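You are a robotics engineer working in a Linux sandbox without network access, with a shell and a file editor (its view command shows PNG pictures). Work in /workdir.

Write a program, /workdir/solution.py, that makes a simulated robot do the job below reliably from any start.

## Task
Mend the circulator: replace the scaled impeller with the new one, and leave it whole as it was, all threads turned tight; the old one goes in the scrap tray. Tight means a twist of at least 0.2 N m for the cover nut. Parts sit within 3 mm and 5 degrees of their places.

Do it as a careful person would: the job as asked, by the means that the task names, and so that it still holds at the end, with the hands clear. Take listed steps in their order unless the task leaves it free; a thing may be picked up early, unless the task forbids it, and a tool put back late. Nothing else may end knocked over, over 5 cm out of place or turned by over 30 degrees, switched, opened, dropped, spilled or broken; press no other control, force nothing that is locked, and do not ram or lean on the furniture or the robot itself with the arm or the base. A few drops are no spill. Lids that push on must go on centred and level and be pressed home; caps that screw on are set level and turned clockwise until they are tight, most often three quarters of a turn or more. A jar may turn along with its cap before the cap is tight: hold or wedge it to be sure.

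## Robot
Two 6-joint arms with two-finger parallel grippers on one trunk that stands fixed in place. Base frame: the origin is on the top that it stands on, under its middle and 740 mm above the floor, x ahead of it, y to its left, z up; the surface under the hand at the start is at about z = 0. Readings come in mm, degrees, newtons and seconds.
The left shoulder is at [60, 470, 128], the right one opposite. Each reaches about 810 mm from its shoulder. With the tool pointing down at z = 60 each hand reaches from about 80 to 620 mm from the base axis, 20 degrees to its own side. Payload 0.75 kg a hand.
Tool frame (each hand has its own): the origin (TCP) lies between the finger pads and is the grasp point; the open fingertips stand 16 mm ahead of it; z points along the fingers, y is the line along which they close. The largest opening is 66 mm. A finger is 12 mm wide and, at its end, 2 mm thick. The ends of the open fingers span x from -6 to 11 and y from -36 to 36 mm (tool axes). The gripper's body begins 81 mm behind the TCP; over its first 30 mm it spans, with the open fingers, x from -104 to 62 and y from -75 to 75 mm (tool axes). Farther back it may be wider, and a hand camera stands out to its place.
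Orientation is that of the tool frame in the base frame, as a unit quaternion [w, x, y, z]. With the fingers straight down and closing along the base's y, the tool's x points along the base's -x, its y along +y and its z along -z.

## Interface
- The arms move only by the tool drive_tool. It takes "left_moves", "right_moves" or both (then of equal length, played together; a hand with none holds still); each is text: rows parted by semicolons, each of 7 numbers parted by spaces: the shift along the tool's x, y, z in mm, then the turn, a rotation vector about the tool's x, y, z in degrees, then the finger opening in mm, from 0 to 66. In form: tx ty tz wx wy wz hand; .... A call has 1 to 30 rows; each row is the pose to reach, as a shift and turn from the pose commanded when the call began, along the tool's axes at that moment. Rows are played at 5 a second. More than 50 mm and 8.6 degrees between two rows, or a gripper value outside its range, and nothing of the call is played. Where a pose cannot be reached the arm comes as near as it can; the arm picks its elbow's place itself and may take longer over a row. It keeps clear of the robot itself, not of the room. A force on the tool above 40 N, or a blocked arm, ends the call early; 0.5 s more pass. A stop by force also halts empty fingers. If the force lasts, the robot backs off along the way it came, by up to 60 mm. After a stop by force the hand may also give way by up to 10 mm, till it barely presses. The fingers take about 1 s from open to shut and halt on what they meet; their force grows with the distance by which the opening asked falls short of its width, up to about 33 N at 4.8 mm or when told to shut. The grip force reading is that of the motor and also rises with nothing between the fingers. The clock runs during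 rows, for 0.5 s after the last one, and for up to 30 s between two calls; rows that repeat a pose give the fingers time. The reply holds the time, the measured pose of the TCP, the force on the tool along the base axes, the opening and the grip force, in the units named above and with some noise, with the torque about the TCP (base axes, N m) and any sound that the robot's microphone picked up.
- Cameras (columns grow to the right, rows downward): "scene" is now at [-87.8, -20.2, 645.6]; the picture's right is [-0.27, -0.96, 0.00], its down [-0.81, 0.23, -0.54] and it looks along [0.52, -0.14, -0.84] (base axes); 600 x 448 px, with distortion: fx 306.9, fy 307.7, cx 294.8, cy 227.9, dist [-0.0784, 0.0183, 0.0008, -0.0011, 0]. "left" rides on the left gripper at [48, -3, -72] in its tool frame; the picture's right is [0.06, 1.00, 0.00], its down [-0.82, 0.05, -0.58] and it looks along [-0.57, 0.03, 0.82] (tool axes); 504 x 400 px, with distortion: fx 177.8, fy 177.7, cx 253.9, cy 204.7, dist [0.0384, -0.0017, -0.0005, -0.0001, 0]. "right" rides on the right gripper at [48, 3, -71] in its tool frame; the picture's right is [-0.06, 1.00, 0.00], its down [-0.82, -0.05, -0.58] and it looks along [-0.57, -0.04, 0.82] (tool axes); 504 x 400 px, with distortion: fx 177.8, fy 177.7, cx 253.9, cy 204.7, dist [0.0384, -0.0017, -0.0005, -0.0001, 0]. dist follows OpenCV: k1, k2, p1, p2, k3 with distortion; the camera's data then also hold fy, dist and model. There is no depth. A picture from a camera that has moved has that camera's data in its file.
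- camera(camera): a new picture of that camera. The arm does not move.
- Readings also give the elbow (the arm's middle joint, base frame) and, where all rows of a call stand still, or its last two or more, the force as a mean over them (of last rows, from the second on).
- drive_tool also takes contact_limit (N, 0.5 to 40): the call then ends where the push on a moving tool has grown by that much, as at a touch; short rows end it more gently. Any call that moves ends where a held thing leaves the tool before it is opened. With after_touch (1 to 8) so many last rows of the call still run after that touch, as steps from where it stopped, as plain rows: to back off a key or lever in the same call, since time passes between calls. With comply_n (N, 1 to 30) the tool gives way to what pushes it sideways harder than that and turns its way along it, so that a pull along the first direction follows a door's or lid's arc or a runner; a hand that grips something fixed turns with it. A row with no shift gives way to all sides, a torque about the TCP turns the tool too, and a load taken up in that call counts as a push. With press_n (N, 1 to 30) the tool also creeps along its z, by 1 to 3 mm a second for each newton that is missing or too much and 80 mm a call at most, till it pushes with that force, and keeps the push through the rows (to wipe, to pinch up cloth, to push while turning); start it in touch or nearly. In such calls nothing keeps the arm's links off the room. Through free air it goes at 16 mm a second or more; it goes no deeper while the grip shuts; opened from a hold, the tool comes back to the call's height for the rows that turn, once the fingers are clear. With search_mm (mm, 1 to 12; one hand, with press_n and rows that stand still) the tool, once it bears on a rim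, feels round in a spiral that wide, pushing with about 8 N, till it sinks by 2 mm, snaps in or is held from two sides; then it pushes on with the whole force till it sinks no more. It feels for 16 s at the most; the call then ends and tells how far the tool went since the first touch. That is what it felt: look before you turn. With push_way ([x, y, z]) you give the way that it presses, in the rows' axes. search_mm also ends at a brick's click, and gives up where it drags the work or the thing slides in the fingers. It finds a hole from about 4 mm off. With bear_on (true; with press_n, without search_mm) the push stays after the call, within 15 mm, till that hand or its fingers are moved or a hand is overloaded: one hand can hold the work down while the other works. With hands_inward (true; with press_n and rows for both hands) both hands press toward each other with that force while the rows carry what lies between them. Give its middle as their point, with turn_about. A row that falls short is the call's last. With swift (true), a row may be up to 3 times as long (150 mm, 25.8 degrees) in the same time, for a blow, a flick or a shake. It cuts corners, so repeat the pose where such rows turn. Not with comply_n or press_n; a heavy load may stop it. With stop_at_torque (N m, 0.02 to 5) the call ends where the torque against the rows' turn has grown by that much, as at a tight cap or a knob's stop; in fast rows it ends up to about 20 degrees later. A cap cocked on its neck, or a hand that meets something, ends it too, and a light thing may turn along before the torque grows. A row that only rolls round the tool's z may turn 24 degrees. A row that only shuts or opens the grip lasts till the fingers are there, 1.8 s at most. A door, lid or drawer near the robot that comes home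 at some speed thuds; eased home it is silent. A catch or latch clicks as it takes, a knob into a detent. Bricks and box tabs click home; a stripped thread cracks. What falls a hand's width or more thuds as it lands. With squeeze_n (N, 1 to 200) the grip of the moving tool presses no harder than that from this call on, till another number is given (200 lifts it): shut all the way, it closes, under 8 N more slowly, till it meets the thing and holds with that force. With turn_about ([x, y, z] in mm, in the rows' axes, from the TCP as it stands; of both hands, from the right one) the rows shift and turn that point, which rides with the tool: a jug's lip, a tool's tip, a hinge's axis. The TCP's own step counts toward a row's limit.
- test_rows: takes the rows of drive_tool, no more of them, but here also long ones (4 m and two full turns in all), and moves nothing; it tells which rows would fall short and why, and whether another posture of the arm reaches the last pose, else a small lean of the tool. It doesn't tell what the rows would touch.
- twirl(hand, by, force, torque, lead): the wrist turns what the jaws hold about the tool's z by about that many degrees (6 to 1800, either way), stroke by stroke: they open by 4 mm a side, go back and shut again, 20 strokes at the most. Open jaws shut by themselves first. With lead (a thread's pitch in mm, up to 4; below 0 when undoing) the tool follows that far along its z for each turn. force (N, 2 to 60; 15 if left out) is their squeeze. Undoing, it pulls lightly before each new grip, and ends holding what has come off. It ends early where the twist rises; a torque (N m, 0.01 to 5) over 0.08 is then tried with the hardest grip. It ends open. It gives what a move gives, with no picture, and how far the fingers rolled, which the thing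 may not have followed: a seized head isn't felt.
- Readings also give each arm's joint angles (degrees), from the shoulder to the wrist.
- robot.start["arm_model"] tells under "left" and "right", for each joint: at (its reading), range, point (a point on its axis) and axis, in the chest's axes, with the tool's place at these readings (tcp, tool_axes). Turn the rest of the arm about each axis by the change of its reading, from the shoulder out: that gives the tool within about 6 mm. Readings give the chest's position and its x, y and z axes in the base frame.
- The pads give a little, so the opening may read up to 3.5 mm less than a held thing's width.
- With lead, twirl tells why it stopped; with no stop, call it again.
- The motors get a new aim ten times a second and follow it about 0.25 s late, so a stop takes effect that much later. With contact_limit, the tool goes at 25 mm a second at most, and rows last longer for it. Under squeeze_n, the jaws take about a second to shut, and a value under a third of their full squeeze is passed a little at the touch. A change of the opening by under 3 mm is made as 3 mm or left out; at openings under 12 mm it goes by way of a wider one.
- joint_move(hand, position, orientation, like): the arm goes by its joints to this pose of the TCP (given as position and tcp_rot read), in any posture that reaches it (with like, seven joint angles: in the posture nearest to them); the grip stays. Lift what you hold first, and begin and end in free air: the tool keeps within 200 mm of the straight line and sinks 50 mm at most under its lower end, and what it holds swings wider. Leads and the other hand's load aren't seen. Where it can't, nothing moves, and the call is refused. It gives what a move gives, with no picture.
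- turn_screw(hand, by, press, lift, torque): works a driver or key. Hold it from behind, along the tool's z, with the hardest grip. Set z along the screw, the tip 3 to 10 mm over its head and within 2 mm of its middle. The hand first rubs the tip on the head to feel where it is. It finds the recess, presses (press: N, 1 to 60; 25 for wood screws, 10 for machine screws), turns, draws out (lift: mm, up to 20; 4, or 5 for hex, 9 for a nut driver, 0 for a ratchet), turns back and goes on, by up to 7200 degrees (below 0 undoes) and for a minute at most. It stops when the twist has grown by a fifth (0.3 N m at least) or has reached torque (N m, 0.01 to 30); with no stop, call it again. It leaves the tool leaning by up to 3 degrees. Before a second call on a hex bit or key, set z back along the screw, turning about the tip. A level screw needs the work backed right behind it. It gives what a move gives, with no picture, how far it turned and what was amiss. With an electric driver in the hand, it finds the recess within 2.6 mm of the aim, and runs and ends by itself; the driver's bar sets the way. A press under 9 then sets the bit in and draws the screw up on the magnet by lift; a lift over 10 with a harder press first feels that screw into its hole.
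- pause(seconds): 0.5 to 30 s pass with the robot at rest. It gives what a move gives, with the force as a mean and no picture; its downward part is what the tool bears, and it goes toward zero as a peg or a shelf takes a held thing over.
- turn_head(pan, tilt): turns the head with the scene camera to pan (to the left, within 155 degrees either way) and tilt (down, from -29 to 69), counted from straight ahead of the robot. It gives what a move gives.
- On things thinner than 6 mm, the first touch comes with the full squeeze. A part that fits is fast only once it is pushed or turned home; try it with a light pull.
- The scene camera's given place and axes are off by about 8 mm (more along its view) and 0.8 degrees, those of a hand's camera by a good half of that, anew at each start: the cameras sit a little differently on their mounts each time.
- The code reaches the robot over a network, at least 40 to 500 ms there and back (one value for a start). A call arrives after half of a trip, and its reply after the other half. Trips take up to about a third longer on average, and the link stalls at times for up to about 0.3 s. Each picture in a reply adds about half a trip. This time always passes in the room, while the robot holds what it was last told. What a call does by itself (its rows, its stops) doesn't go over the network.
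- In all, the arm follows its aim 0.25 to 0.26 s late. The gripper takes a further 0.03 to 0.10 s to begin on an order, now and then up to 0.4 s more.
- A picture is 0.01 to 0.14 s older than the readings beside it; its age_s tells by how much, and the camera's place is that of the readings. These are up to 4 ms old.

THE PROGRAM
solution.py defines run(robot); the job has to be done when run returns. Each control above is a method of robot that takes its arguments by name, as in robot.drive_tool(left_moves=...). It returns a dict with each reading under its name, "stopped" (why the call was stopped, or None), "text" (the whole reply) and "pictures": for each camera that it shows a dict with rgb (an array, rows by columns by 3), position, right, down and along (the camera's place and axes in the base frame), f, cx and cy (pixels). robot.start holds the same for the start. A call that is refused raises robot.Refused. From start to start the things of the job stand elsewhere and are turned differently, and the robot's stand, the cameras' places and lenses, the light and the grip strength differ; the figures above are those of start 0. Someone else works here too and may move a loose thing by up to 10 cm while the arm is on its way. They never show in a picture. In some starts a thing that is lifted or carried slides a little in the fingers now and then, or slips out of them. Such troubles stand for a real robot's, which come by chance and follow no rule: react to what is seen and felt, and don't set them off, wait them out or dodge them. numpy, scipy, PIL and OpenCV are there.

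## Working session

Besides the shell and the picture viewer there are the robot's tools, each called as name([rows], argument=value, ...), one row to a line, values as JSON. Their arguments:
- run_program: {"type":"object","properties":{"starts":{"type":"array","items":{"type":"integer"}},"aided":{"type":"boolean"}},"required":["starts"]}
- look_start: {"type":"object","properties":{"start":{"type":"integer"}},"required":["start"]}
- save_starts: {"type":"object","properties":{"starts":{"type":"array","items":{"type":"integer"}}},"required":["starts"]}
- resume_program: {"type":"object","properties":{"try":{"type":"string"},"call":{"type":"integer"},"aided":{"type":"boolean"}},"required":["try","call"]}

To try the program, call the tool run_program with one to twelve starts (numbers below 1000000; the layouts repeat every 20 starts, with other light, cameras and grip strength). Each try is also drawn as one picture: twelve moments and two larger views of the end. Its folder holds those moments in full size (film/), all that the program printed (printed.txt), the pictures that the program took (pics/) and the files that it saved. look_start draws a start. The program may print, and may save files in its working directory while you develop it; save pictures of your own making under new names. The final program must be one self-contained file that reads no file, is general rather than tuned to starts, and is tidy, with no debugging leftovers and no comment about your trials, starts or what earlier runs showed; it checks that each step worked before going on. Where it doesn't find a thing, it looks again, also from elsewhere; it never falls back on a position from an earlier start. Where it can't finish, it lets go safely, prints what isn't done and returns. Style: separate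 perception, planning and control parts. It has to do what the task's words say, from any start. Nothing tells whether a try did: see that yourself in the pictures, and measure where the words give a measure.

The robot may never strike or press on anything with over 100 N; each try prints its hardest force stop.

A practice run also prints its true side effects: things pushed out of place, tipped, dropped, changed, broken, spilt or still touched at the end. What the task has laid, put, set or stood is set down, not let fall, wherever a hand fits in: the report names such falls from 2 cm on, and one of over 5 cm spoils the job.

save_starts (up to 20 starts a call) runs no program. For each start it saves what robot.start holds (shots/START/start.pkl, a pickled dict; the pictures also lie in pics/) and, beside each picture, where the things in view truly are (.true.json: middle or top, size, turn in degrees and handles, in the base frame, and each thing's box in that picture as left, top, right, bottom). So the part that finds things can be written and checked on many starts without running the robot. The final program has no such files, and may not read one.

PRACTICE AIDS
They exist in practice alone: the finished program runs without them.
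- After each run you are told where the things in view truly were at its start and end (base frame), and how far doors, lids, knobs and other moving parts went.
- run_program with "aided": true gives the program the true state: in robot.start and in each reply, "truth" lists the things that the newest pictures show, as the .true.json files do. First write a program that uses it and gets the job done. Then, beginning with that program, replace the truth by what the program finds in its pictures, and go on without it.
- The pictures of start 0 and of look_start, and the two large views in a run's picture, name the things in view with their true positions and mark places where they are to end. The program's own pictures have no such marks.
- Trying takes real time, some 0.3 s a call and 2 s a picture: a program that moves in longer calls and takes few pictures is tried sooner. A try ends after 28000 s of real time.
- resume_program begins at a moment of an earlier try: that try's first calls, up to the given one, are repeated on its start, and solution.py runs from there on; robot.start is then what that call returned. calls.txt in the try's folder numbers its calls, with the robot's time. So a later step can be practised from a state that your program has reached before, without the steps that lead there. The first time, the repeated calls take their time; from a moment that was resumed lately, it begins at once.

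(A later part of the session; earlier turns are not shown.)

```bash
cd /workdir && cat dev/p6_job.py
```

```text
# ======================================================================================
# The job: looking, taking and putting parts, and the order of the steps.
# ======================================================================================

LOOK_HEIGHT = 200.0
TABLE_MIDDLE, TABLE_HALF = (300, 0), (350, 540)
HEAD_POSES = [(0, 62), (-25, 60), (25, 60), (0, 48), (0, 69)]
LEAST_TWIST, AMPLE_TWIST = 0.25, 0.34
ATTEMPTS = 8
PROBES = [(0, 0), (0, 0), (1.3, 0), (-1.3, 0), (0, 1.3), (0, -1.3), (1.8, 1.8), (-1.8, -1.8), (1.8, -1.8), (-1.8, 1.8)]


class Job:
    def __init__(self, robot):
        self.link, self.bench = Link(robot), Bench()
        self.hands = [Hand(self.link, side) for side in ("left", "right")]
        self.busy = None
        self.scene_shift = np.zeros(3)
        self.steps = self.bench.steps()

    # ---- moving about -------------------------------------------------------------------

    def boxes(self, hand):
        return hand_boxes(hand.width, hand.load.kind) if hand.load else hand_boxes(hand.opening)

    def travel(self, hand, xy, z, yaw=None):
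        """Takes a hand to a place over whatever is in the way, after sending the other one home."""
        if self.busy not in (None, hand):
            self.go_home(self.busy)
        self.busy = hand
        obstacles, boxes = self.bench.obstacles(), self.boxes(hand)
        yaw = best_yaw(obstacles, hand.reach, xy, z, boxes) if yaw is None else yaw
        route = plan_route(obstacles, hand.reach, np.r_[hand.true[:3, 3], hand.yaw], np.r_[xy[:2], z, yaw], boxes)
        hand.go([pointing_down(p[:3], p[3]) for p in route[1:]], 20 if hand.load else 30)

    def home(self, hand):
        return hand.reach.shoulder[:2] * (1, 0.94) + (190, 0)

    def go_home(self, hand):
        self.travel(hand, self.home(hand), 330, 0)
        self.busy = hand if hand.load else None

    def hover_over(self, hand, xy, z=LOOK_HEIGHT):
        self.travel(hand, hand.reach.nearest(xy[:2], z), z)

    def able(self, xy, z):
        """The hands that reach a place, the nearer one first."""
        hands = sorted(self.hands, key=lambda hand: hand.reach.distance(xy))
        return [hand for hand in hands if hand.reach.has(xy, z)] or hands[:1]

    # ---- looking ------------------------------------------------------------------------

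    def prepare(self):
        """Finds where each camera sits on its hand, and clears the head's view."""
        for hand in self.hands:
            first = View(self.link.robot.start["pictures"][hand.side])
            fits = [find_mount(first, hand.width, hand.mount)]
            way, lowest = np.linspace(hand.true[:2, 3], self.home(hand), 12), hand.true[2, 3]
            hand.go([pointing_down((*xy, min(max(hand.reach.ceiling(xy), lowest), 340)), 0) for xy in way])
            hand.grip(66)
            fits.append(find_mount(self.link.picture(hand.side), hand.width, hand.mount))
            best = max(fits, key=lambda fit: fit.score)
            if best.score < 0.5:
                raise Trouble(f"the {hand.side} camera does not show its fingers")
            hand.mount = best.T

    def scene_plan(self, view=None):
        view = view or self.link.picture("scene")
        return Plan(view, shifted(view.pose, self.scene_shift), TABLE_MIDDLE, TABLE_HALF)

    def scene_plans(self):
        """Plans of the table from the head in each of its poses."""
        for pan, tilt in HEAD_POSES:
            self.link.call("turn_head", pan=pan, tilt=tilt)
            yield self.scene_plan()

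    def survey(self):
        """Takes stock of the table, from another pose of the head where that fails."""
        for plan in self.scene_plans():
            try:
                return self.take_stock(plan)
            except Trouble as trouble:
                print(f"Trying again: {trouble}.")
                self.withdraw()
        raise Trouble("the circulator was not found")

    def take_stock(self, plan):
        """Finds the pump and maps the table; a hand's look at the pump corrects the head's picture."""
        pump = find_pump(plan)
        if pump is None:
            raise Trouble("the head does not see the circulator")
        self.bench.set_pump(pump)
        self.note_loose(plan)
        self.bench.map_table(plan)
        hand = self.able(pump[:2, 3], LOOK_HEIGHT)[0]
        self.visit_pump(hand)
        self.scene_shift = -hand.shift * (1, 1, 0)
        hand.learn(shifted(hand.true, self.scene_shift))
        self.bench.set_pump(shifted(pump, self.scene_shift))
        plan = self.scene_plan(plan.view)
        self.note_loose(plan)
        self.bench.map_table(plan)

    def spot(self, plan, part, least, radius=140, but=()):
        """A part, or the tray if the part is None, in a plan and within a radius of its last place."""
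        bench = self.bench
        taken = [(bench.pump[:2, 3], 45), *((xy, 25) for xy in but)]
        if part:
            taken += [(other.place[:2, 3], 25) for other in bench.parts
                      if other is not part and other.where in ("table", "tray")]
            score, place = find_standing(plan, part.kind, taken, part.place, radius)
        else:
            score, place = plan.spot(TRAY_SIGNS, TRAY_YAWS, taken, bench.tray, radius)[0]
        return place if score > least else None

    def note_loose(self, plan):
        """Updates the places of the loose things that the plan shows clearly."""
        tray = self.spot(plan, None, 0.85)
        self.bench.tray = self.bench.tray if tray is None else tray
        for part in self.bench.parts:
            if part.where in ("table", "lost"):
                place = self.spot(plan, part, 0.4 if part.place is None else 0.62)
                if place is not None:
                    self.bench.lay(part, place)

    def search(self, part):
        """Looks for a part, or for the tray, from the head in its several poses."""
        if self.busy:
            self.go_home(self.busy)
        for least, but in ((0.62, ()), (0.4, part.missed)) if part else ((0.85, ()), (0.7, ())):
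            for plan in self.scene_plans():
                place = self.spot(plan, part, least, np.inf, but)
                if place is not None:
                    self.link.call("turn_head", pan=HEAD_POSES[0][0], tilt=HEAD_POSES[0][1])
                    return place
        raise Trouble(f"the {part.name if part else 'scrap tray'} was not found")

    def visit_pump(self, hand):
        """Learns where a hand truly is from a look at the pump, trying several viewpoints."""
        for offset in ((0, 0), (-25, 30), (-25, -30), (25, 0)):
            self.hover_over(hand, self.bench.pump[:2, 3] + offset)
            if self.sight_pump(hand):
                return
        raise Trouble(f"the {hand.side} camera does not make out the pump")

    def sight_load(self, hand, view):
        """Measures how the load sits in the fingers."""
        fit = fit_held(view, hand.load.kind, hand.mount @ hand.hold)
        if fit.score > 0.45:
            hand.hold = inverse(hand.mount) @ fit.T
        return fit.score > 0.45

    def sight_pump(self, hand, view=None):
        """Learns where a hand truly is from the pump in its picture, and tells whether that worked."""
        view, pump = view or hand.view(), self.bench.pump
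        prior, load = inverse(hand.camera) @ pump, []
        parts = [(part.kind.model, inverse(pump) @ part.place) for part in self.bench.parts if part.where == "pump"]
        if hand.load:
            self.sight_load(hand, view)
            load = [(hand.load.kind.model, hand.mount @ hand.hold)]
        fit = fit_pump(view, prior, parts, load) if hand.placed else Fit(prior)
        if not shows_pump(fit):
            fit = search_pump(view, prior, parts, load, 0 if hand.placed else 60)
        if shows_pump(fit):
            hand.learn(pump @ inverse(fit.T) @ hand.mount)
        return shows_pump(fit)

    def sight_part(self, hand, part, view=None, radius=12):
        """Measures a part that should stand near its last place."""
        view = view or hand.view()
        fit = fit_standing(view, part.kind, inverse(hand.camera) @ part.place, radius)
        if fit.score > 0.45:
            part.place = hand.camera @ fit.T
        return fit.score > 0.45

    def close_plan(self, hand, xy):
        view = hand.view()
        if hand.load:
            self.sight_load(hand, view)
            hide_part(view, hand.load.kind, hand.mount @ hand.hold)
        return Plan(view, hand.camera, xy[:2], (210, 210))

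    def find_in_pump(self, hand, part):
        """Whether a part stands on its shaft or studs, and if so how high."""
        seat, view = part.seat(self.bench.pump), hand.view()
        if not self.sight_pump(hand, view):
            return False
        back = inverse(hand.camera)
        low, high = (fit_standing(view, part.kind, back @ shifted(seat, UP * rise), 6) for rise in (0, 6))
        fit = high if high.score > low.score + 0.04 else low
        place = hand.camera @ fit.T
        if fit.score < 0.5 or norm(place[:2, 3] - seat[:2, 3]) > 3:
            return False
        part.where, part.place = "pump", place
        return True

    def locate(self, part):
        """Finds a lost part: in the pump, near where it was last, or anywhere on the table."""
        bench = self.bench
        if part.place is not None:
            xy = part.place[:2, 3]
            hand = self.busy or self.able(xy, LOOK_HEIGHT)[0]
            hand.grip(66)
            if norm(xy - part.seat(bench.pump)[:2, 3]) < 20:
                self.hover_over(hand, xy, part.kind.pin + 50)
                if self.find_in_pump(hand, part):
                    return
            self.hover_over(hand, xy - (40, 0))
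            place = self.spot(self.close_plan(hand, xy), part, 0.55)
        bench.lay(part, self.search(part) if part.place is None or place is None else place)

    # ---- taking -------------------------------------------------------------------------

    def close_on(self, hand, part):
        hand.grip(0)
        if abs(hand.width - part.kind.width) > 3.5:
            hand.grip(part.kind.opening)
            raise Trouble(f"the fingers did not close on the {part.name}")

    def take_up(self, hand, part, place):
        """Notes that the shut fingers now carry a part that stood at a place."""
        hold = inverse(hand.true) @ place
        hand.load, hand.hold = part, shifted(hold, (0, -hold[1, 3], 0))
        part.where, part.missed = "hand", []

    def reach_into_pump(self, hand, part, yaw):
        """Brings the open fingers round a part that sits in the pump."""
        kind = part.kind
        hand.grip(kind.opening)
        grasp = pointing_down(part.place[:3, 3] + UP * kind.grip, yaw)
        above = shifted(grasp, UP * (kind.height - kind.grip + 30))
        self.travel(hand, above[:2, 3], above[2, 3], yaw)
        if not self.sight_pump(hand):
            self.visit_pump(hand)
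            self.travel(hand, above[:2, 3], above[2, 3], yaw)
        hand.settle(above, 1.5)
        if not hand.slide(grasp, 8):
            raise Trouble(f"the fingers met something over the {part.name}")
        hand.settle(grasp, 1.0, 3)

    def lift_out(self, hand, part):
        """Draws the held part straight off its shaft or studs."""
        clear = part.kind.pin + part.kind.hang - hand.true[2, 3]
        if not hand.slide(shifted(hand.true, UP * clear), 6, 10):
            self.let_go(hand, "pump")
            raise Trouble(f"the {part.name} does not come off")

    def take_from_pump(self, hand, part):
        obstacles, xy = self.bench.obstacles(pump=False), part.place[:2, 3]
        yaw = best_yaw(obstacles, hand.reach, xy, part.kind.seat + part.kind.grip, hand_boxes(part.kind.opening))
        self.reach_into_pump(hand, part, yaw)
        self.close_on(hand, part)
        self.take_up(hand, part, part.place)
        self.lift_out(hand, part)

    def sweep_for(self, hand, nut):
        return free_sweep(self.bench.obstacles(pump=False), hand.reach, nut.seat(self.bench.pump)[:2, 3],
                          NUT.seat + NUT.grip, hand_boxes(NUT.opening))

    def regrip(self, hand, nut, yaw):
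        """Turns the open hand to a heading round the nut, clear of the cover, and shuts it there."""
        grasp = pointing_down(nut.place[:3, 3] + UP * NUT.grip, yaw)
        hand.keep_above(grasp[2, 3])
        stopped = hand.roll(hand.yaw - yaw)
        if stopped or norm(hand.true[:2, 3] - grasp[:2, 3]) > 9:
            raise Trouble("the open fingers caught on the pump")
        hand.frictions.append(abs(hand.reading("moment")[2]))
        hand.settle(grasp, 1.2, 3)
        hand.keep_above(grasp[2, 3])
        self.close_on(hand, nut)

    def follow_thread(self, nut, angle):
        """Notes a clockwise turn of a nut on its stud; tells how many degrees it is now from its seat."""
        height = np.clip(nut.place[2, 3] - NUT.seat - THREAD_PITCH * angle / 360, 0, THREAD_LENGTH)
        nut.place = shifted(nut.seat(self.bench.pump), UP * height)
        return 360 * height / THREAD_PITCH

    def unscrew(self, hand, nut):
        """Turns a nut anticlockwise, stroke by stroke, until a light pull lifts it."""
        low, high = self.sweep_for(hand, nut)
        self.reach_into_pump(hand, nut, low)
        nut.tight = False
        for _ in range(int(2 * THREAD_ANGLE / (high - low))):
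            self.regrip(hand, nut, low)
            hand.roll(low - high)
            if self.follow_thread(nut, low - high) > THREAD_ANGLE - 70:
                hold = inverse(hand.true) @ upright(nut.place[:3, 3], hand.yaw)
                if hand.slide(shifted(hand.true, UP * 6), 4):
                    self.take_up(hand, nut, hand.true @ hold)
                    return self.lift_out(hand, nut)
            hand.grip(NUT.opening)
        raise Trouble("a cover nut does not come off")

    def take_from_table(self, hand, part):
        """Finds the part afresh on the way down; False where it now lies beyond this hand's reach."""
        kind, bench = part.kind, self.bench
        hand.grip(kind.opening)
        self.hover_over(hand, part.place[:2, 3])
        place = self.spot(self.close_plan(hand, part.place[:2, 3]), part, 0.48)
        if place is not None:
            bench.lay(part, place)
        place, xy, yaws = part.place, part.place[:2, 3], None
        if not hand.reach.has(xy, kind.grip + 20) and hand is not self.able(xy, kind.grip + 20)[0]:
            return False
        if kind is COVER:
            yaws = matched_yaws(bench.obstacles(part, pump=False), hand.reach, place, part.seat(bench.pump),
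                                kind.seat + kind.grip, hand_boxes(kind.opening))
        yaw = best_yaw(bench.obstacles(part), hand.reach, xy, kind.grip, self.boxes(hand), yaws)
        if clearance(bench.obstacles(part), xy, kind.grip, yaw, self.boxes(hand)) < 2:
            part.miss()
            raise Trouble(f"there is no room for the fingers round the {part.name}")
        self.travel(hand, xy, place[2, 3] + kind.height + 37, yaw)
        if not self.sight_part(hand, part, radius=20):
            part.miss()
            raise Trouble(f"the {part.name} is not seen standing under the fingers")
        grasp = pointing_down(part.place[:3, 3] + UP * kind.grip, yaw)
        hand.settle(shifted(grasp, UP * (hand.true[2, 3] - grasp[2, 3])), 2.0, 3)
        if not hand.slide(grasp, 8):
            raise Trouble(f"the fingers met something over the {part.name}")
        hand.settle(grasp, 1.0, 3)
        self.close_on(hand, part)
        self.take_up(hand, part, part.place)
        hand.slide(shifted(hand.true, UP * 14), 8, 10)
        return True

    # ---- putting ------------------------------------------------------------------------

    def let_go(self, hand, where):
        part, hand.load = hand.load, None
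        part.where, part.place = where, hand.true @ hand.hold
        hand.grip(part.kind.opening)

    def draw_back(self, hand, part):
        hand.slide(shifted(hand.true, UP * (part.place[2, 3] + part.kind.height + 30 - hand.true[2, 3])), 10, 10)

    def carrying(self, hand, position, yaw):
        """The hand's pose, at about this heading, that holds its load upright at a position."""
        return upright(position, yaw + yaw_of(pose(rotation=FINGERS_DOWN) @ hand.hold)) @ inverse(hand.hold)

    def set_down(self, hand, xy, z, where):
        """Lowers the load until the surface at about z bears it, and lets go."""
        part = hand.load
        boxes = hand_boxes(part.kind.opening, part.kind)
        yaw = best_yaw(self.bench.obstacles(), hand.reach, xy, z + part.kind.grip, boxes)
        self.travel(hand, xy, z + part.kind.hang + 12, yaw)
        self.sight_load(hand, hand.view())
        hand.slide(self.carrying(hand, (*xy, z - 14), yaw))
        if (hand.true @ hand.hold)[2, 3] > z + 9:
            raise Trouble(f"something lies where the {part.name} was to be set down")
        self.let_go(hand, where)
        self.draw_back(hand, part)
        if not self.sight_part(hand, part):
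            part.where = "lost"
            raise Trouble(f"the {part.name} is not seen standing where it was set down")

    def park(self, hand, hands, near):
        self.note_loose(self.scene_plan())
        self.set_down(hand, self.bench.free_spot(hand.load, [h.reach for h in hands], near), 0, "table")

    def hover_over_tray(self, hand):
        """Finds the tray afresh under the hand; False where it now lies beyond this hand's reach."""
        bench = self.bench
        for _ in range(4):
            last = bench.tray[:2, 3]
            if hand not in self.able(last, 60):
                return False
            self.hover_over(hand, last, 160)
            tray = self.spot(self.close_plan(hand, last), None, 0.72)
            bench.tray = self.search(None) if tray is None else tray
            if norm(bench.tray[:2, 3] - last) < 20:
                return True
        raise Trouble("the scrap tray's place is not clear")

    def scrap(self, hand):
        """Sets the load down in the tray, and tells whether it is then seen to lie within it."""
        part, bench = hand.load, self.bench
        if not self.hover_over_tray(hand):
            return False
        self.set_down(hand, bench.tray[:2, 3], TRAY_FLOOR, "tray")
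        self.hover_over_tray(hand)
        part.where = "tray" if bench.over_tray(part.place[:2, 3], 20) else "lost"
        return part.where == "tray"

    def insert(self, hand):
        """Lowers the load over its shaft or studs, feeling round where it catches on a tip."""
        part, bench = hand.load, self.bench
        kind, seat = part.kind, part.seat(bench.pump)
        yaws = hand.reach.yaws(seat[:2, 3])
        if kind is COVER:
            askew = yaw_of(seat) - yaw_of(pose(rotation=FINGERS_DOWN) @ hand.hold)
            both = [hand.reach.unwrapped(seat[:2, 3], askew + half_turn) for half_turn in (0, 180)]
            yaws = [yaw for yaw in both if yaws[0] - 3 < yaw < yaws[-1] + 3][:1]
        yaw = best_yaw(bench.obstacles(pump=False), hand.reach, seat[:2, 3], kind.seat + kind.grip,
                       self.boxes(hand), yaws)
        rests = kind.seat + (THREAD_LENGTH if kind is NUT else 0)

        def aim(offset, z):
            position = (*(seat[:2, 3] + offset), z)
            if kind is COVER:
                heading = yaw_of(hand.true @ hand.hold)
                return upright(position, heading + wrap(yaw_of(seat) - heading, 180)) @ inverse(hand.hold)
            return self.carrying(hand, position, yaw)

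        self.travel(hand, seat[:2, 3], kind.pin + kind.hang + 8, yaw)
        for offset in PROBES:
            for z in (kind.pin + 10, kind.pin + 4):
                if not self.sight_pump(hand):
                    raise Trouble("the pump is not seen under the hand")
                if abs(wrap(yaw_of(aim(offset, z)) - hand.yaw)) > 20:
                    raise Trouble(f"the {part.name} has turned in the fingers")
                hand.settle(aim(offset, z), 1.5 if z > kind.pin + 5 else 0.5)
            hand.slide(aim(offset, rests - 8), 3.5)
            if (hand.true @ hand.hold)[2, 3] < rests + 3:
                self.let_go(hand, "pump")
                part.place = shifted(seat, UP * (rests - kind.seat))
                return
            hand.slide(aim(offset, kind.pin + 8), 6, 10)
        raise Trouble(f"the {part.name} does not go on")

    def screw_on(self, hand, nut):
        """Turns a nut on its stud clockwise, stroke by stroke and slowly near its seat, until it is tight."""
        low, high = self.sweep_for(hand, nut)
        for _ in range(int(2 * THREAD_ANGLE / (high - low))):
            self.regrip(hand, nut, high)
            quick = min(self.follow_thread(nut, 0) - 60, high - low)
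            stopped = quick > 20 and hand.roll(quick, stop_at_torque=0.2)
            if not stopped and hand.yaw - low > 10:
                stopped = hand.roll(hand.yaw - low, 8, stop_at_torque=0.15)
            self.follow_thread(nut, high - hand.yaw)
            print('stroke',high-hand.yaw,bool(stopped),hand.reading('moment'),hand.true[:3,3],hand.reading('grip_force'),[x['yaw'] for x in truth(self.link.readings,'cover nut')]) #DBG
            hand.grip(NUT.opening)
            if stopped and self.tighten(hand, nut, high):
                return
        raise Trouble("a cover nut does not get tight")

    def tighten(self, hand, nut, yaw):
        """Turns a nut on in small steps and measures the twist; the fingers open while it is on."""
        self.regrip(hand, nut, yaw)
        friction, twists = np.median(hand.frictions), [0.0]
        while len(twists) < 25 and twists[-1] < AMPLE_TWIST:
            hand.roll(2.5)
            twists.append(hand.reading("moment")[2] - friction)
            print('twist',round(friction,2),round(twists[-1],2),round(hand.yaw,1),hand.true[:3,3],[x['yaw'] for x in truth(self.link.readings,'cover nut')]) #DBG
        hand.grip(NUT.opening)
        nut.tight = twists[-1] >= AMPLE_TWIST or sum(twist > LEAST_TWIST for twist in twists) >= 2
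        return nut.tight

    def check_seated(self, hand, part):
        """Measures from above that a part sits in its place."""
        seat = part.seat(self.bench.pump)
        if not self.find_in_pump(hand, part):
            part.where = "lost"
            raise Trouble(f"the {part.name} is not seen in the pump")
        off = difference(part.place, seat)
        askew = abs(wrap(yaw_of(part.place) - yaw_of(seat), 180)) if part.kind is COVER else 0
        if norm(off[:2]) > 2.5 or abs(off[2]) > 3 or norm(off[3:5]) > 4 or askew > 4:
            raise Trouble(f"the {part.name} does not sit in its place")
        part.place = seat

    # ---- the steps ----------------------------------------------------------------------

    def take(self, hand, part):
        if not hand.placed:
            self.visit_pump(hand)
        if part.where != "pump":
            self.take_from_table(hand, part)
        elif part.kind is NUT:
            self.unscrew(hand, part)
        else:
            self.take_from_pump(hand, part)

    def stage(self, part, goal):
        """Takes a part to its goal and tells whether it is there. Where no arm reaches both the part
        and its goal, it is set down between them for the other arm."""
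        bench, kind = self.bench, part.kind
        if part.where == "lost":
            self.locate(part)
        if goal == "tray" and bench.tray is None:
            bench.tray = self.search(None)
        if part.where == goal == "table":
            return True
        target = (bench.tray if goal == "tray" else part.seat(bench.pump))[:2, 3]
        putters = self.able(target, 60 if goal == "tray" else kind.pin + kind.hang + 8)
        if part.where == goal and kind is NUT and not part.tight:
            hand = putters[0]
            self.reach_into_pump(hand, part, self.sweep_for(hand, part)[1])
        else:
            if part.where != "hand":
                height = kind.pin + kind.grip + 10 if part.where == "pump" else kind.grip + 35
                takers = self.able(part.place[:2, 3], height)
                self.take(next((hand for hand in putters if hand in takers), takers[0]), part)
            hand = self.busy
            if not hand.load:
                return False
            if goal == "table" or hand not in putters:
                here = hand.true[:2, 3]
                self.park(hand, [hand, putters[0]], here if goal == "table" else (here + target) / 2)
                return goal == "table"
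            if goal == "tray":
                return self.scrap(hand)
            self.insert(hand)
        if kind is NUT:
            self.screw_on(hand, part)
        self.draw_back(hand, part)
        self.check_seated(hand, part)
        return True

    def recover(self):
        """Frees the working hand after a step that went wrong: empty fingers open, and it rises."""
        hand = self.busy
        if hand is None:
            return
        if hand.load and hand.emptied:
            self.let_go(hand, "lost")
        if not hand.load:
            hand.grip(max(hand.opening, min(hand.width + 16, 66)))
        height = min(hand.true[2, 3] + 40, max(hand.reach.ceiling(hand.true[:2, 3]), hand.true[2, 3]))
        hand.slide(shifted(hand.true, UP * (height - hand.true[2, 3])), 10, 10)

    def bring(self, part, goal):
        upset = False
        for _ in range(ATTEMPTS):
            try:
                if upset:
                    self.recover()
                upset = False
                if self.stage(part, goal):
                    return
            except Trouble as trouble:
                print(f"Trying again: {trouble}.")
                upset = True
        raise Trouble(f"the {part.name} did not get to the {goal}")

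    def mend(self):
        self.prepare()
        self.survey()
        self.bench.nuts.sort(key=lambda nut: self.able(nut.place[:2, 3], 160)[0] is not self.busy)
        self.steps = self.bench.steps()
        while self.steps:
            self.bring(*self.steps[0])
            del self.steps[0]

    def withdraw(self):
        """Sets down what is still held and takes the working hand away."""
        for _ in range(3):
            try:
                self.recover()
                if self.busy and self.busy.load:
                    self.park(self.busy, [self.busy], self.busy.true[:2, 3])
                if self.busy:
                    self.go_home(self.busy)
                return
            except Trouble as trouble:
                print(f"Trying again to withdraw: {trouble}.")


def run(robot):
    job = Job(robot)
    try:
        job.mend()
    except Trouble as trouble:
        print(f"Gave up: {trouble}.")
    job.withdraw()
    for part, goal in job.steps:
        print(f"Not done: bringing the {part.name} to the {goal}.")
    if not job.steps:
        print("Done: the new impeller is in, the nuts are tight and the old impeller is in the scrap tray.")
```

```bash
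cd /workdir && cat dev/p0_geom.py dev/p2_models.py
```

```text
"""Mends the circulator: nuts and cover off, scaled impeller to the scrap tray, new impeller in,
cover back on, nuts turned tight.

The head camera finds things roughly. The hand cameras then match wire models of the pump and its
parts, which also tells where a hand truly is. Every step is checked, and repeated where it failed.
"""

import cv2
import numpy as np
from scipy.spatial.transform import Rotation

# ======================================================================================
# Geometry. Poses are 4x4 matrices, lengths are in mm and angles in degrees.
# ======================================================================================

UP = np.array([0.0, 0.0, 1.0])
FINGERS_DOWN = np.diag([-1.0, 1.0, -1.0])


def rot(vector):
    return Rotation.from_rotvec(np.radians(vector)).as_matrix()


def rot_vector(matrix):
    return np.degrees(Rotation.from_matrix(matrix).as_rotvec())


def pose(position=(0, 0, 0), rotation=None):
    T = np.eye(4)
    T[:3, 3] = position
    if rotation is not None:
        T[:3, :3] = rotation
    return T


def upright(position, yaw=0.0):
    return pose(position, rot([0, 0, yaw]))


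def pointing_down(position, yaw):
    return pose(position, rot([0, 0, yaw]) @ FINGERS_DOWN)


def inverse(T):
    return np.linalg.inv(T)


def rigid(T):
    """T without the rounding errors that long products leave in it."""
    return pose(T[:3, 3], Rotation.from_matrix(T[:3, :3]).as_matrix())


def apply(T, points):
    return np.asarray(points, float) @ T[:3, :3].T + T[:3, 3]


def shifted(T, shift):
    return pose(T[:3, 3] + shift, T[:3, :3])


def turned(T, turn, about):
    """T turned by a rotation vector about a point, both in T's parent frame."""
    R = rot(turn)
    return pose(R @ (T[:3, 3] - about) + about, R @ T[:3, :3])


def difference(a, b):
    """The shift and turn that take pose b to pose a."""
    return np.r_[a[:3, 3] - b[:3, 3], rot_vector(a[:3, :3] @ b[:3, :3].T)]


def yaw_of(T):
    """Heading of an upright thing or of a hand that points down (both keep y level)."""
    return np.degrees(np.arctan2(-T[0, 1], T[1, 1]))


def wrap(angle, period=360.0):
    return (angle + period / 2) % period - period / 2


def norm(vector):
    return float(np.linalg.norm(vector))


def angle_between(a, b):
    return np.degrees(np.arctan2(norm(np.cross(a, b)), np.dot(a, b)))


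def turn_onto(a, b):
    """The smallest rotation vector that takes direction a to direction b."""
    axis = np.cross(a, b)
    return axis / max(norm(axis), 1e-9) * angle_between(a, b)


# ======================================================================================
# Perception, part 2: the shapes and colours of the fingers, the circulator and its parts.
# The pump's frame stands on the table under the shaft, x towards the outlet, y along the
# studs. A part's frame lies in the middle of its underside.
# ======================================================================================

STUD_Y, STUD_TOP, SHAFT_TOP, RIM_Z = 56.0, 129.0, 112.0, 106.0
THREAD_PITCH, THREAD_LENGTH = 1.0, 6.0
THREAD_ANGLE = 360 * THREAD_LENGTH / THREAD_PITCH
TRAY_HALF, TRAY_FLOOR, TRAY_RIM = np.array([70.0, 55.0]), 4.0, 30.0
FINGER_TIP = 16.0


def finger_corners(width, side):
    """The near and far corners of a fingertip, and a point up the edge from each."""
    corners = np.array([(15.57, 17.65, -20), (8.35, 0.42, 17.09), (-1.42, 0.03, 16.03), (-14.58, 3.72, -20)])
    return corners * (1, side, 1) + (0, side * width / 2, 0)


def finger_model(width):
    model = Model()
    for side in (1, -1):
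        near_root, near, far, far_root = finger_corners(width, side)
        model.path("finger", [near, near_root], 30)
        model.path("finger", [near, far], 10)
        model.path("finger", [far, far_root], 30)
    return model


def add_ears(model, z, thickness):
    for side in (1, -1):
        corners = np.array([(10.9, 42, z), (10.9, 67.2, z), (-10.9, 67.2, z), (-10.9, 42, z)])
        model.path("ear", corners * (side, side, 1), 12, drop=thickness)


def pump_model():
    model = Model()
    model.rectangle("plate", (-55.6, -65.5), (55.6, 65.5), 3.7, 40, drop=3.7)
    for x in (44.5, -44.5):
        for y in (54.9, -54.9):
            model.circle("washer", (x, y, 4.6), 7.35, 2)
    model.cylinder((0, 0), 41, 5, 80)
    model.box((-45.4, -22.1, 25), (-20, 22.1, 55))
    model.rectangle("terminal", (-45.4, -22.1), (-20, 22.1), 55, 10)
    model.box((20, -32, 84), (75, -8, RIM_Z - 1))
    model.cylinder((0, 0), 41.6, 81.7, RIM_Z, "housing")
    model.circle("housing", (0, 0, 81.7), 41.6, 2.5)
    for radius in (28.9, 33.1, 36.0, 41.6):
        model.circle("rim", (0, 0, RIM_Z), radius, 2.5)
    model.box((-10.9, -67, 96.3), (10.9, 67, 104.5))
    add_ears(model, 104.6, 8.4)
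    model.circle("shaft", (0, 0, SHAFT_TOP), 2.75, 1)
    for side in (1, -1):
        model.circle("stud", (0, side * STUD_Y, STUD_TOP - 0.4), 2.0)
        model.cylinder((0, side * STUD_Y), 3.05, 113, STUD_TOP - 2, "stud")
    return model


def nut_model():
    model = Model()
    model.cylinder((0, 0), 13.5, 6.7, 14.5, "knurl")
    model.cylinder((0, 0), 12.6, 6.7, 16)
    model.cylinder((0, 0), 7.5, 0, 6.7)
    model.circle("top", (0, 0, 16), 12.6, 1.2)
    model.circle("knurl", (0, 0, 6.7), 13.5, 1.2)
    model.circle("bore", (0, 0, 16), 3.2, 1)
    return model


def cover_model():
    model = Model()
    model.cylinder((0, 0), 13.3, 8.6, 36, "pipe")
    for radius, z in ((13.3, 36), (10.25, 36), (13.3, 8.6)):
        model.circle("pipe", (0, 0, z), radius)
    model.circle("glass", (0, 0, 8), 42, 2.5, drop=8)
    add_ears(model, 8, 8)
    for side in (1, -1):
        model.circle("ear", (0, side * STUD_Y, 8), 3.95)
    return model


def impeller_model():
    model = Model()
    model.cylinder((0, 0), 8.05, 10, 26, "hub")
    model.cylinder((0, 0), 25.8, 0.3, 3)
    model.circle("hub", (0, 0, 26), 8.05, 1.2)
    model.circle("bore", (0, 0, 26), 4.1, 1)
    model.circle("disc", (0, 0, 3.4), 26, 2, drop=3)
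    return model


def impeller_hull():
    """The rims of an impeller's disc, vanes and hub."""
    model = Model()
    for radius, z in ((26, 0), (26, 3), (22.5, 11), (8, 26)):
        model.circle("hull", (0, 0, z), radius, 4)
    return model.points


def resting_hulls(tilts, headings):
    """An impeller's hull as it rests in each of these ways, with its disc's middle over the origin."""
    hulls = [(impeller_hull() - 1.5 * UP) @ rot([0, -tilt, 0]).T for tilt in tilts]
    hulls = [hull - UP * hull[:, 2].min() for hull in hulls]
    return np.array([[hull @ rot([0, 0, heading]).T for heading in headings] for hull in hulls])


def patch(half_x, half_y, at=(0, 0), step=2.0):
    """Points that fill a rectangle."""
    x, y = np.meshgrid(*(np.linspace(-h, h, int(2 * h / step) + 1) for h in (half_x, half_y)))
    return np.c_[x.ravel(), y.ravel()] + at


def ring(inner, outer, at=(0, 0), step=2.0):
    points = patch(outer, outer, step=step)
    radius = np.hypot(*points.T)
    return points[(radius >= inner) & (radius <= outer)] + at


def band(inner, outer, step=2.0):
    """Points between two rectangles, given by their half sizes."""
    points = patch(*outer, step=step)
    return points[(np.abs(points) >= inner).any(1)]


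def mirrored(points):
    return np.vstack([points * (x, y) for x in (1, -1) for y in (1, -1)])


# A thing's signs: which stuff shows at which height and where, as seen from above.
PUMP_SIGNS = [("grey", 4, band((46, 56), (52, 62))), ("table", 0, band((64, 74), (74, 84))),
              ("blue", 50, ring(0, 45)), ("thing", RIM_Z, ring(0, 38)),
              ("thing", RIM_Z, mirrored(patch(6, 10, (0, STUD_Y))))]
OUTLET_SIGN = ("brass", 95, patch(10, 8, (64, -20)))
TRAY_SIGNS = [("red", TRAY_RIM, band(TRAY_HALF - 14, TRAY_HALF - 3)), ("red", TRAY_RIM, patch(*TRAY_HALF)),
              ("not red", TRAY_RIM, band(TRAY_HALF + 3, TRAY_HALF + 14))]
TRAY_YAWS = range(0, 180, 10)


class Kind:
    """A sort of part. `grip` is the height of the TCP over its underside when it is held and
    `width` the opening then; `seat` is the height of its underside in the pump, `pin` that of
    the tip of the shaft or stud that it goes on; `yaws` are the headings that differ. A part that
    slides in the fingers hangs at most `hang` below the TCP."""

    def __init__(self, model, signs, radius, height, grip, width, seat, pin, yaws=(0,)):
        self.model, self.signs, self.radius, self.height = model, signs, radius, height
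        self.grip, self.width, self.seat, self.pin, self.yaws = grip, width, seat, pin, yaws
        self.opening, self.hang = min(width + 18, 66), height + FINGER_TIP
        self.pivot = UP * height / 2


NUT = Kind(nut_model(), [("grey", 14, ring(0, 10)), ("ground", 8, ring(22, 30))],
           radius=13, height=16, grip=21, width=24.5, seat=114, pin=STUD_TOP)
COVER = Kind(cover_model(), [("grey", 6, ring(14, 37)), ("grey", 6, mirrored(patch(7, 9, (0, 54)))),
                             ("ground", 4, mirrored(np.vstack([patch(6, 8, (26, 56)), patch(5, 12, (54, 12))])))],
             radius=68, height=36, grip=29, width=26, seat=RIM_Z, pin=STUD_TOP, yaws=range(0, 180, 10))
NEW_IMPELLER = Kind(impeller_model(), [("brass", 6, ring(0, 22)), ("thing", 6, ring(14, 22)),
                                       ("ground", 3, ring(33, 42))],
                    radius=26, height=26, grip=30, width=15, seat=92, pin=SHAFT_TOP)
OLD_IMPELLER = Kind(impeller_model(), [("grey", 6, ring(0, 14)), ("grey", 6, ring(14, 22)),
                                       ("not grey", 3, ring(33, 42))],
                    radius=26, height=26, grip=30, width=15, seat=92, pin=SHAFT_TOP)
# An impeller that has tipped over is held across its disc. Its frame stands under the disc's middle,
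# and a turn about y brings it upright.
TIPPED = Kind(Model(), [], radius=30, height=52, grip=27, width=51, seat=92, pin=SHAFT_TOP, yaws=range(0, 360, 4))
TIPPED_HULLS = resting_hulls((0, 90, 115, 132, 180), TIPPED.yaws)
BARE_PUMP, WHOLE_PUMP = pump_model(), pump_model()
WHOLE_PUMP.include(COVER.model, (0, 0, COVER.seat))
WHOLE_PUMP.include(NUT.model, (0, STUD_Y, NUT.seat))
WHOLE_PUMP.include(NUT.model, (0, -STUD_Y, NUT.seat))
```

```bash
cd /workdir && cat dev/p3_find.py dev/r7.py
```

```text
# ======================================================================================
# Perception, part 3: finding things, roughly by their colours and finely by their edges.
# ======================================================================================

def ramp(values, none, full):
    return np.clip((values - none) / (full - none), 0, 1)


class Plan:
    """A picture laid out on level planes round a point, its colours judged against the table's."""

    CELL = 3.0

    def __init__(self, view, camera, centre, half):
        self.view, self.camera = view, camera
        self.xy = np.stack(np.meshgrid(*(c + np.arange(-h, h + 1, self.CELL) for c, h in zip(centre, half)),
                                       indexing="ij"), -1)
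        logs = np.log(cv2.GaussianBlur(view.rgb.astype(np.float32), (0, 0), 0.8) + 8)
        self.colour = np.dstack([logs.mean(2), logs[..., 0] - logs[..., 1], logs[..., 2] - logs[..., 1]])
        self.layers, self.table = {}, np.zeros(3, np.float32)
        colour, seen = self.layer(0)
        if seen.any():
            self.table = self.commonest(colour[seen])

    @staticmethod
    def commonest(colours):
        counts, reds, blues = np.histogram2d(colours[:, 1], colours[:, 2], 50, ((-0.2, 0.35), (-0.5, 0.05)))
        i, j = np.unravel_index(cv2.GaussianBlur(counts, (0, 0), 1.5).argmax(), counts.shape)
        off = np.abs(colours[:, 1:] - (reds[i], blues[j])).max(1)
        return np.median(colours[off <= off.min() + 0.06], 0)

    def layer(self, z):
        if z not in self.layers:
            seen = apply(inverse(self.camera), np.dstack([self.xy, np.full(self.xy.shape[:2], z)]))
            pixels = self.view.project(seen)
            self.layers[z] = self.view.sample(self.colour, pixels), self.view.shows(pixels) & (seen[..., 2] > 20)
        return self.layers[z]

    def likeness(self, name, colour):
        """How much colours look like a stuff, from 0 to 1."""
        light, red, blue = np.moveaxis(colour - self.table, -1, 0)
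        cool = blue - red
        table = ramp(np.abs(cool), 0.14, 0.07) * ramp(np.abs(red), 0.1, 0.05) * ramp(light, -1.3, -0.9)
        tray = ramp(red, 0.15, 0.35) * ramp(blue, -0.12, 0.02)
        kinds = {"table": table, "thing": 1 - table, "red": tray, "ground": np.maximum(table, tray),
                 "blue": ramp(cool, 0.55, 0.8),
                 "grey": ramp(cool, 0.05, 0.12) * ramp(red, 0.15, 0.05),
                 "brass": ramp(blue, -0.1, -0.25) * ramp(red, 0.55, 0.4)}
        return 1 - kinds[name[4:]] if name.startswith("not ") else kinds[name]

    def stuff(self, name, z):
        """Each cell's likeness to a stuff at height z, and which cells are seen."""
        colour, seen = self.layer(z)
        return self.likeness(name, colour), seen

    def silhouette(self, name, point):
        """The pixels of the patch of a stuff that shows at a point."""
        mask = ((self.likeness(name, self.colour) > 0.5) & ~self.view.hidden).astype(np.uint8)
        for operation in (cv2.MORPH_CLOSE, cv2.MORPH_OPEN):
            mask = cv2.morphologyEx(mask, operation, np.ones((3, 3), np.uint8))
        labels = cv2.connectedComponents(mask)[1]
        pixels = self.view.project(apply(inverse(self.camera), point + np.pad(ring(0, 16), ((0, 0), (0, 1)))))
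        u, v = np.round(pixels[self.view.shows(pixels)]).astype(int).T
        votes = np.bincount(labels[v, u], minlength=2)[1:]
        return np.argwhere((labels == votes.argmax() + 1) & votes.any())[:, ::-1]

    def share(self, values, seen, points):
        """For each cell, the mean value at the points round it; unseen ones count for little."""
        cells = np.round(points / self.CELL).astype(int)
        reach = np.abs(cells).max()
        kernel = np.zeros((2 * reach + 1, 2 * reach + 1), np.float32)
        np.add.at(kernel, tuple((cells + reach).T), 1 / len(cells))
        total, weight = (cv2.filter2D(a.astype(np.float32), -1, kernel, borderType=cv2.BORDER_CONSTANT)
                         for a in (values * seen, seen))
        return np.maximum(total, 0) / (0.8 * weight + 0.2)

    def rate(self, sign, T):
        """How well one sign holds for a thing at the pose T."""
        name, z, points = sign
        values, seen = self.stuff(name, round(z + T[2, 3]))
        cells = np.round((points @ T[:2, :2].T + T[:2, 3] - self.xy[0, 0]) / self.CELL).astype(int)
        at = tuple(np.clip(cells, 0, np.array(seen.shape) - 1).T)
        return float((values * seen)[at].sum() / (seen[at].sum() + 1))

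    def spot(self, signs, yaws=(0,), taken=(), near=None, radius=np.inf, count=1):
        """The likeliest upright poses of a thing with these signs, as (score, pose), best first, within
        a radius of the pose `near`. `taken` lists (xy, radius) of places where it cannot be."""
        maps = [self.stuff(name, z) for name, z, _ in signs]
        scores = np.array([np.prod([self.share(*found, points @ rot([0, 0, yaw])[:2, :2].T)
                                    for found, (_, _, points) in zip(maps, signs)], 0) for yaw in yaws])
        best, found = scores.max(0) ** (1 / len(signs)), []
        if near is not None:
            best[np.linalg.norm(self.xy - near[:2, 3], axis=-1) > radius] = 0
        for _ in range(count):
            for xy, reach in [*taken, *((T[:2, 3], 30) for _, T in found)]:
                best[np.linalg.norm(self.xy - xy, axis=-1) < reach] = 0
            i, j = np.unravel_index(cv2.GaussianBlur(best, (0, 0), 1).argmax(), best.shape)
            found.append((float(best[i, j]), upright((*self.xy[i, j], 0), yaws[scores[:, i, j].argmax()])))
        return found


def find_mount(view, width, given):
    """The tool's pose in the hand camera's frame, from the outline of the open fingers."""
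    model = finger_model(width)
    points, tangents, _ = (a[::2] for a in model.edges(np.zeros(3)))
    trials = [shifted(given, (x, y, z)) for x in range(-12, 13, 2) for y in range(-14, 15, 2)
              for z in range(-21, 22, 3)]
    merit = []
    for T in trials:
        pixels, normals = edge_pixels(view, T, points, tangents)
        step = view.sample(view.tone, pixels + 4 * normals) - view.sample(view.tone, pixels - 4 * normals)
        merit.append(np.minimum(np.abs(step.sum(-1)), 0.6)[view.shows(pixels)].sum())
    fits = [fit_edges(view, model, trials[i], (0, 0, 16), (6, 6, 6, 0.5, 0.5, 0.5), given,
                      reaches=(6, 4, 3, 2, 1.5)) for i in np.argsort(merit)[::-1][:6]]
    return max(fits, key=lambda fit: fit.score)


def hide_fingers(view, mount, width):
    for side in (1, -1):
        corners = finger_corners(width, side)
        corners[3] += (corners[3] - corners[2]) * 0.8
        outline = view.project(apply(mount, corners))
        rim = view.width if side > 0 else 0
        polygon = np.vstack([[rim, view.height + 400], [rim, outline[0, 1] - 3], outline,
                             [outline[3, 0], view.height + 400]])
        view.hide(polygon)


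def hide_part(view, kind, T):
    view.hide(cv2.convexHull(view.project(apply(T, kind.model.points)).astype(np.float32))[:, 0])


def fit_near(view, model, prior, pivot, slack, radius, nudges=((0, 0, 0, 0),), others=(), count=3):
    """The best fit within `radius` pixels of the prior. Each nudge is a further pose to start
    from: a rise and a rotation vector in the model's frame."""
    seeds = [prior @ turned(pose(UP * rise), turn, pivot) for rise, *turn in nudges]
    shifts = [s for T in seeds for s in best_shifts(view, model, T, pivot, radius, others, 2)]
    starts = [prior] + [T for _, T in sorted(shifts, key=lambda s: -s[0])[:count]]
    best = max((fit_edges(view, model, T, pivot, slack, prior, others) for T in starts), key=lambda fit: fit.score)
    again = fit_edges(view, model, best.T, pivot, slack, prior, others, (4, 2, 1.5, 1.5))
    return max(best, again, key=lambda fit: fit.score)


def fit_pump(view, prior, parts, others, wide=False):
    """The pump's pose in the camera's frame, searched near the prior or widely round it. It is partly
    hidden by `parts`, with poses in its own frame, and by `others`, with poses in the camera's."""
    others = [*others, *((model, prior @ place) for model, place in parts)]
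    if not wide:
        return fit_near(view, BARE_PUMP, prior, UP * 100, (5, 5, 5, 1.5, 1.5, 1.5), 12, others=others)
    nudges = [(rise, x, y, yaw) for rise in (-14, 0, 14) for yaw in (-5, 0, 5)
              for x, y in ((0, 0), (4, 0), (-4, 0), (0, 4), (0, -4))]
    return fit_near(view, BARE_PUMP, prior, UP * 100, (15, 15, 15, 4, 4, 4), 36, nudges, others, 8)


def shows_pump(fit):
    return fit.score > 0.62 and fit.count > 120


def search_pump(view, prior, parts, others, radius):
    """Wide fits from ever farther round the prior, up to a radius, until one is clearly right."""
    offsets, best = ring(0, 60, step=30), Fit(prior)
    for x, y in sorted(offsets[np.hypot(*offsets.T) <= radius], key=norm):
        found = Fit(prior @ pose((x, y, 0)))
        for wide in (True, True, False):
            found = max(found, fit_pump(view, found.T, parts, others, wide), key=lambda fit: fit.score)
        best = max(best, found, key=lambda fit: fit.score * shows_pump(fit))
        if best.score > 0.75:
            break
    return best


def find_pump(plan):
    """The pose of the assembled pump from a plan of the whole table, or None."""
    found = []
    for score, rough in plan.spot(PUMP_SIGNS, range(0, 180, 30), count=2):
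        seeds = [inverse(plan.camera) @ upright(rough[:3, 3], yaw) for yaw in range(0, 180, 9)]
        shifts = [s for T in seeds for s in best_shifts(plan.view, WHOLE_PUMP, T, UP * 60, 22, count=1)]
        for _, T in sorted(shifts, key=lambda s: -s[0])[:8]:
            T = plan.camera @ T
            prior = inverse(plan.camera) @ upright(apply(T, UP * 60) * (1, 1, 0), yaw_of(T))
            fit = fit_near(plan.view, WHOLE_PUMP, prior, UP * 60, (20, 20, 3, 0.5, 0.5, 10), 6)
            found.append((score * fit.score, plan.camera @ fit.T))
    score, T = max(found, key=lambda f: f[0], default=(0, None))
    if score < 0.25:
        return None
    both_ways = [upright(apply(T, UP * 60) * (1, 1, 0), yaw_of(T) + yaw) for yaw in (0, 180)]
    return max(both_ways, key=lambda T: plan.rate(OUTLET_SIGN, T))


def with_ears(view, kind, fit):
    """A fit that misses the cover's ears is turned to where they are; without them it counts for nothing."""
    if kind is not COVER or fit.share("ear") > 0.5:
        return fit
    trials = [fit_edges(view, kind.model, fit.T @ upright((0, 0, 0), yaw), kind.pivot, (2, 2, 1.5, 1, 1, 5))
              for yaw in range(-90, 90, 5)]
    best = max(trials, key=lambda trial: trial.score)
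    return best if best.share("ear") > 0.45 else Fit(fit.T)


def fit_standing(view, kind, prior, radius=12):
    """A part that stands upright near the prior, in the camera's frame."""
    nudges = [(0, 0, 0, yaw) for yaw in ((-6, 0, 6) if kind is COVER else (0,))]
    slack = (8, 8, 3, 1, 1, 10 if kind is COVER else 0.1)
    return with_ears(view, kind, fit_near(view, kind.model, prior, kind.pivot, slack, radius, nudges))


def fit_held(view, kind, prior):
    """A part between the fingers, where it may have slid or tipped, in the camera's frame."""
    twist = 3 if kind is COVER else 0.1
    fit = fit_near(view, kind.model, prior, kind.pivot, (2, 2, 1.5, 1, 1, twist), 6)
    drops = np.arange(0, kind.hang - kind.grip + 1, 3.5)
    nudges = [(-drop, 0, tip, 0) for drop in drops for tip in (-12, -6, 0, 6, 12)]
    slid = fit_near(view, kind.model, prior, kind.pivot, (5, 5, 10, 6, 6, twist), 15, nudges, count=5)
    change = difference(slid.T, fit.T)
    distinct = norm(change[:3]) > 2 or norm(change[3:]) > 4
    return with_ears(view, kind, slid if slid.score > fit.score + (0.04 if distinct else 0.2) else fit)


def fit_tipped(plan, stuff, near):
    """How well the silhouette near a pose fits an impeller that has tipped over, and its pose then.
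    One that stands upright scores nothing."""
    pixels, back = plan.silhouette(stuff, near[:3, 3] + UP * 20), inverse(plan.camera)
    if len(pixels) < 30:
        return 0.0, near
    ways = np.array([rot([0, 0, angle])[:2, 0] for angle in range(0, 360, 12)])
    extents, terms, at = (pixels @ ways.T).max(0), np.c_[ways, np.ones(len(ways))], near[:3, 3]
    size = extents.mean()
    for _ in range(3):
        gaps = extents - (plan.view.project(apply(back, TIPPED_HULLS + at)) @ ways.T).max(2)
        shifts = gaps @ np.linalg.pinv(terms).T
        misfit = np.abs(gaps - shifts @ terms.T).mean(-1) + 0.2 * np.abs(shifts[..., 2])
        tilt, heading = np.unravel_index(misfit.argmin(), misfit.shape)
        middle = plan.view.project(apply(back, at + UP * 20)) + shifts[tilt, heading, :2]
        eye, ray = plan.camera[:3, 3], plan.camera[:3, :3] @ plan.view.rays(middle)[0]
        at = eye + ray * (at[2] + 20 - eye[2]) / ray[2] - UP * 20
    print('misfit',misfit.min(1)/size,misfit.argmin(1)*4,shifts[tilt,heading,2],size) #DBG
    return (1 - 10 * misfit.min() / size if tilt else 0.0), upright(at, TIPPED.yaws[heading])


def find_standing(plan, kind, taken, last, radius):
    """The place in a plan whose colours and outline are most like a part's, and a score for it."""
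    best = 0.0, None
    for colour, rough in plan.spot(kind.signs, kind.yaws, taken, last, radius, count=4):
        if colour > max(best[0], 0.6):
            fit = fit_standing(plan.view, kind, inverse(plan.camera) @ rough, 6)
            T, before = plan.camera @ fit.T, 0 if last is None else yaw_of(last)
            place = upright(T[:3, 3] * (1, 1, 0), before + wrap(yaw_of(T) - before, 180))
            best = max(best, (colour * fit.score, place), key=lambda found: found[0])
    return best


from util import *
load('p0_geom','p1_view','p2_models','p3_find','p4_plan','p5_ctl','p6_job')
def pic(path):
    j=json.load(open(path+'.json')); j['rgb']=cv2.imread(path+'.png')[:,:,::-1]; return j
given=inverse(pose([48,3,-71],Rotation.from_matrix(np.array([[-0.06,1,0],[-.82,-.05,-.58],[-.57,-.04,.82]]).T).as_matrix()))
ims=[]
for d,names,xy in (('019_start73610',('258_scene','272_right','275_right','285_right'),(38,-112)),('018_start52919',('271_right','288_right'),(100,-75))):
  m=find_mount(View(pic(f'/workdir/runs/{d}/pics/007_right')),66,given)
  for n in names:
    if n=='288_right': xy=(135,-10)
    v=View(pic(f'/workdir/runs/{d}/pics/'+n)); cam=v.pose
    if 'right' in n: cam=v.pose@given@inverse(m.T); hide_fingers(v,m.T,66 if n=='285_right' else 33)
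    plan=Plan(v,cam,xy,(210,210))
    t=time.time(); s,T=fit_tipped(plan,'grey',upright((*xy,0))); print(n,round(s,2),T[:3,3],yaw_of(T),round(time.time()-t,2))
    px=plan.silhouette('grey',T[:3,3]+UP*20); c=px.mean(0).astype(int); r=int(np.ptp(px,axis=0).max()*.75)
    im=v.rgb[:,:,::-1].copy(); box=(c[0]-r,c[1]-r,c[0]+r,c[1]+r); k=300/(2*r)
    im=cv2.resize(im[box[1]:box[3],box[0]:box[2]],(300,300),interpolation=cv2.INTER_CUBIC)
    H=v.project(apply(inverse(cam),TIPPED_HULLS[3 if s else 0,int(round(yaw_of(T)%360/4))%90]+T[:3,3]))
    for P_,col in ((px,(0,0,255)),(H,(0,255,0))): cv2.polylines(im,[cv2.convexHull(((P_-box[:2]+.5)*k).astype(np.int32))],True,col,1,cv2.LINE_AA)
    ims.append(im)
cv2.imwrite('/workdir/tmp/m.png',np.vstack([np.hstack(ims[i:i+3]) for i in range(0,len(ims),3)]))
```

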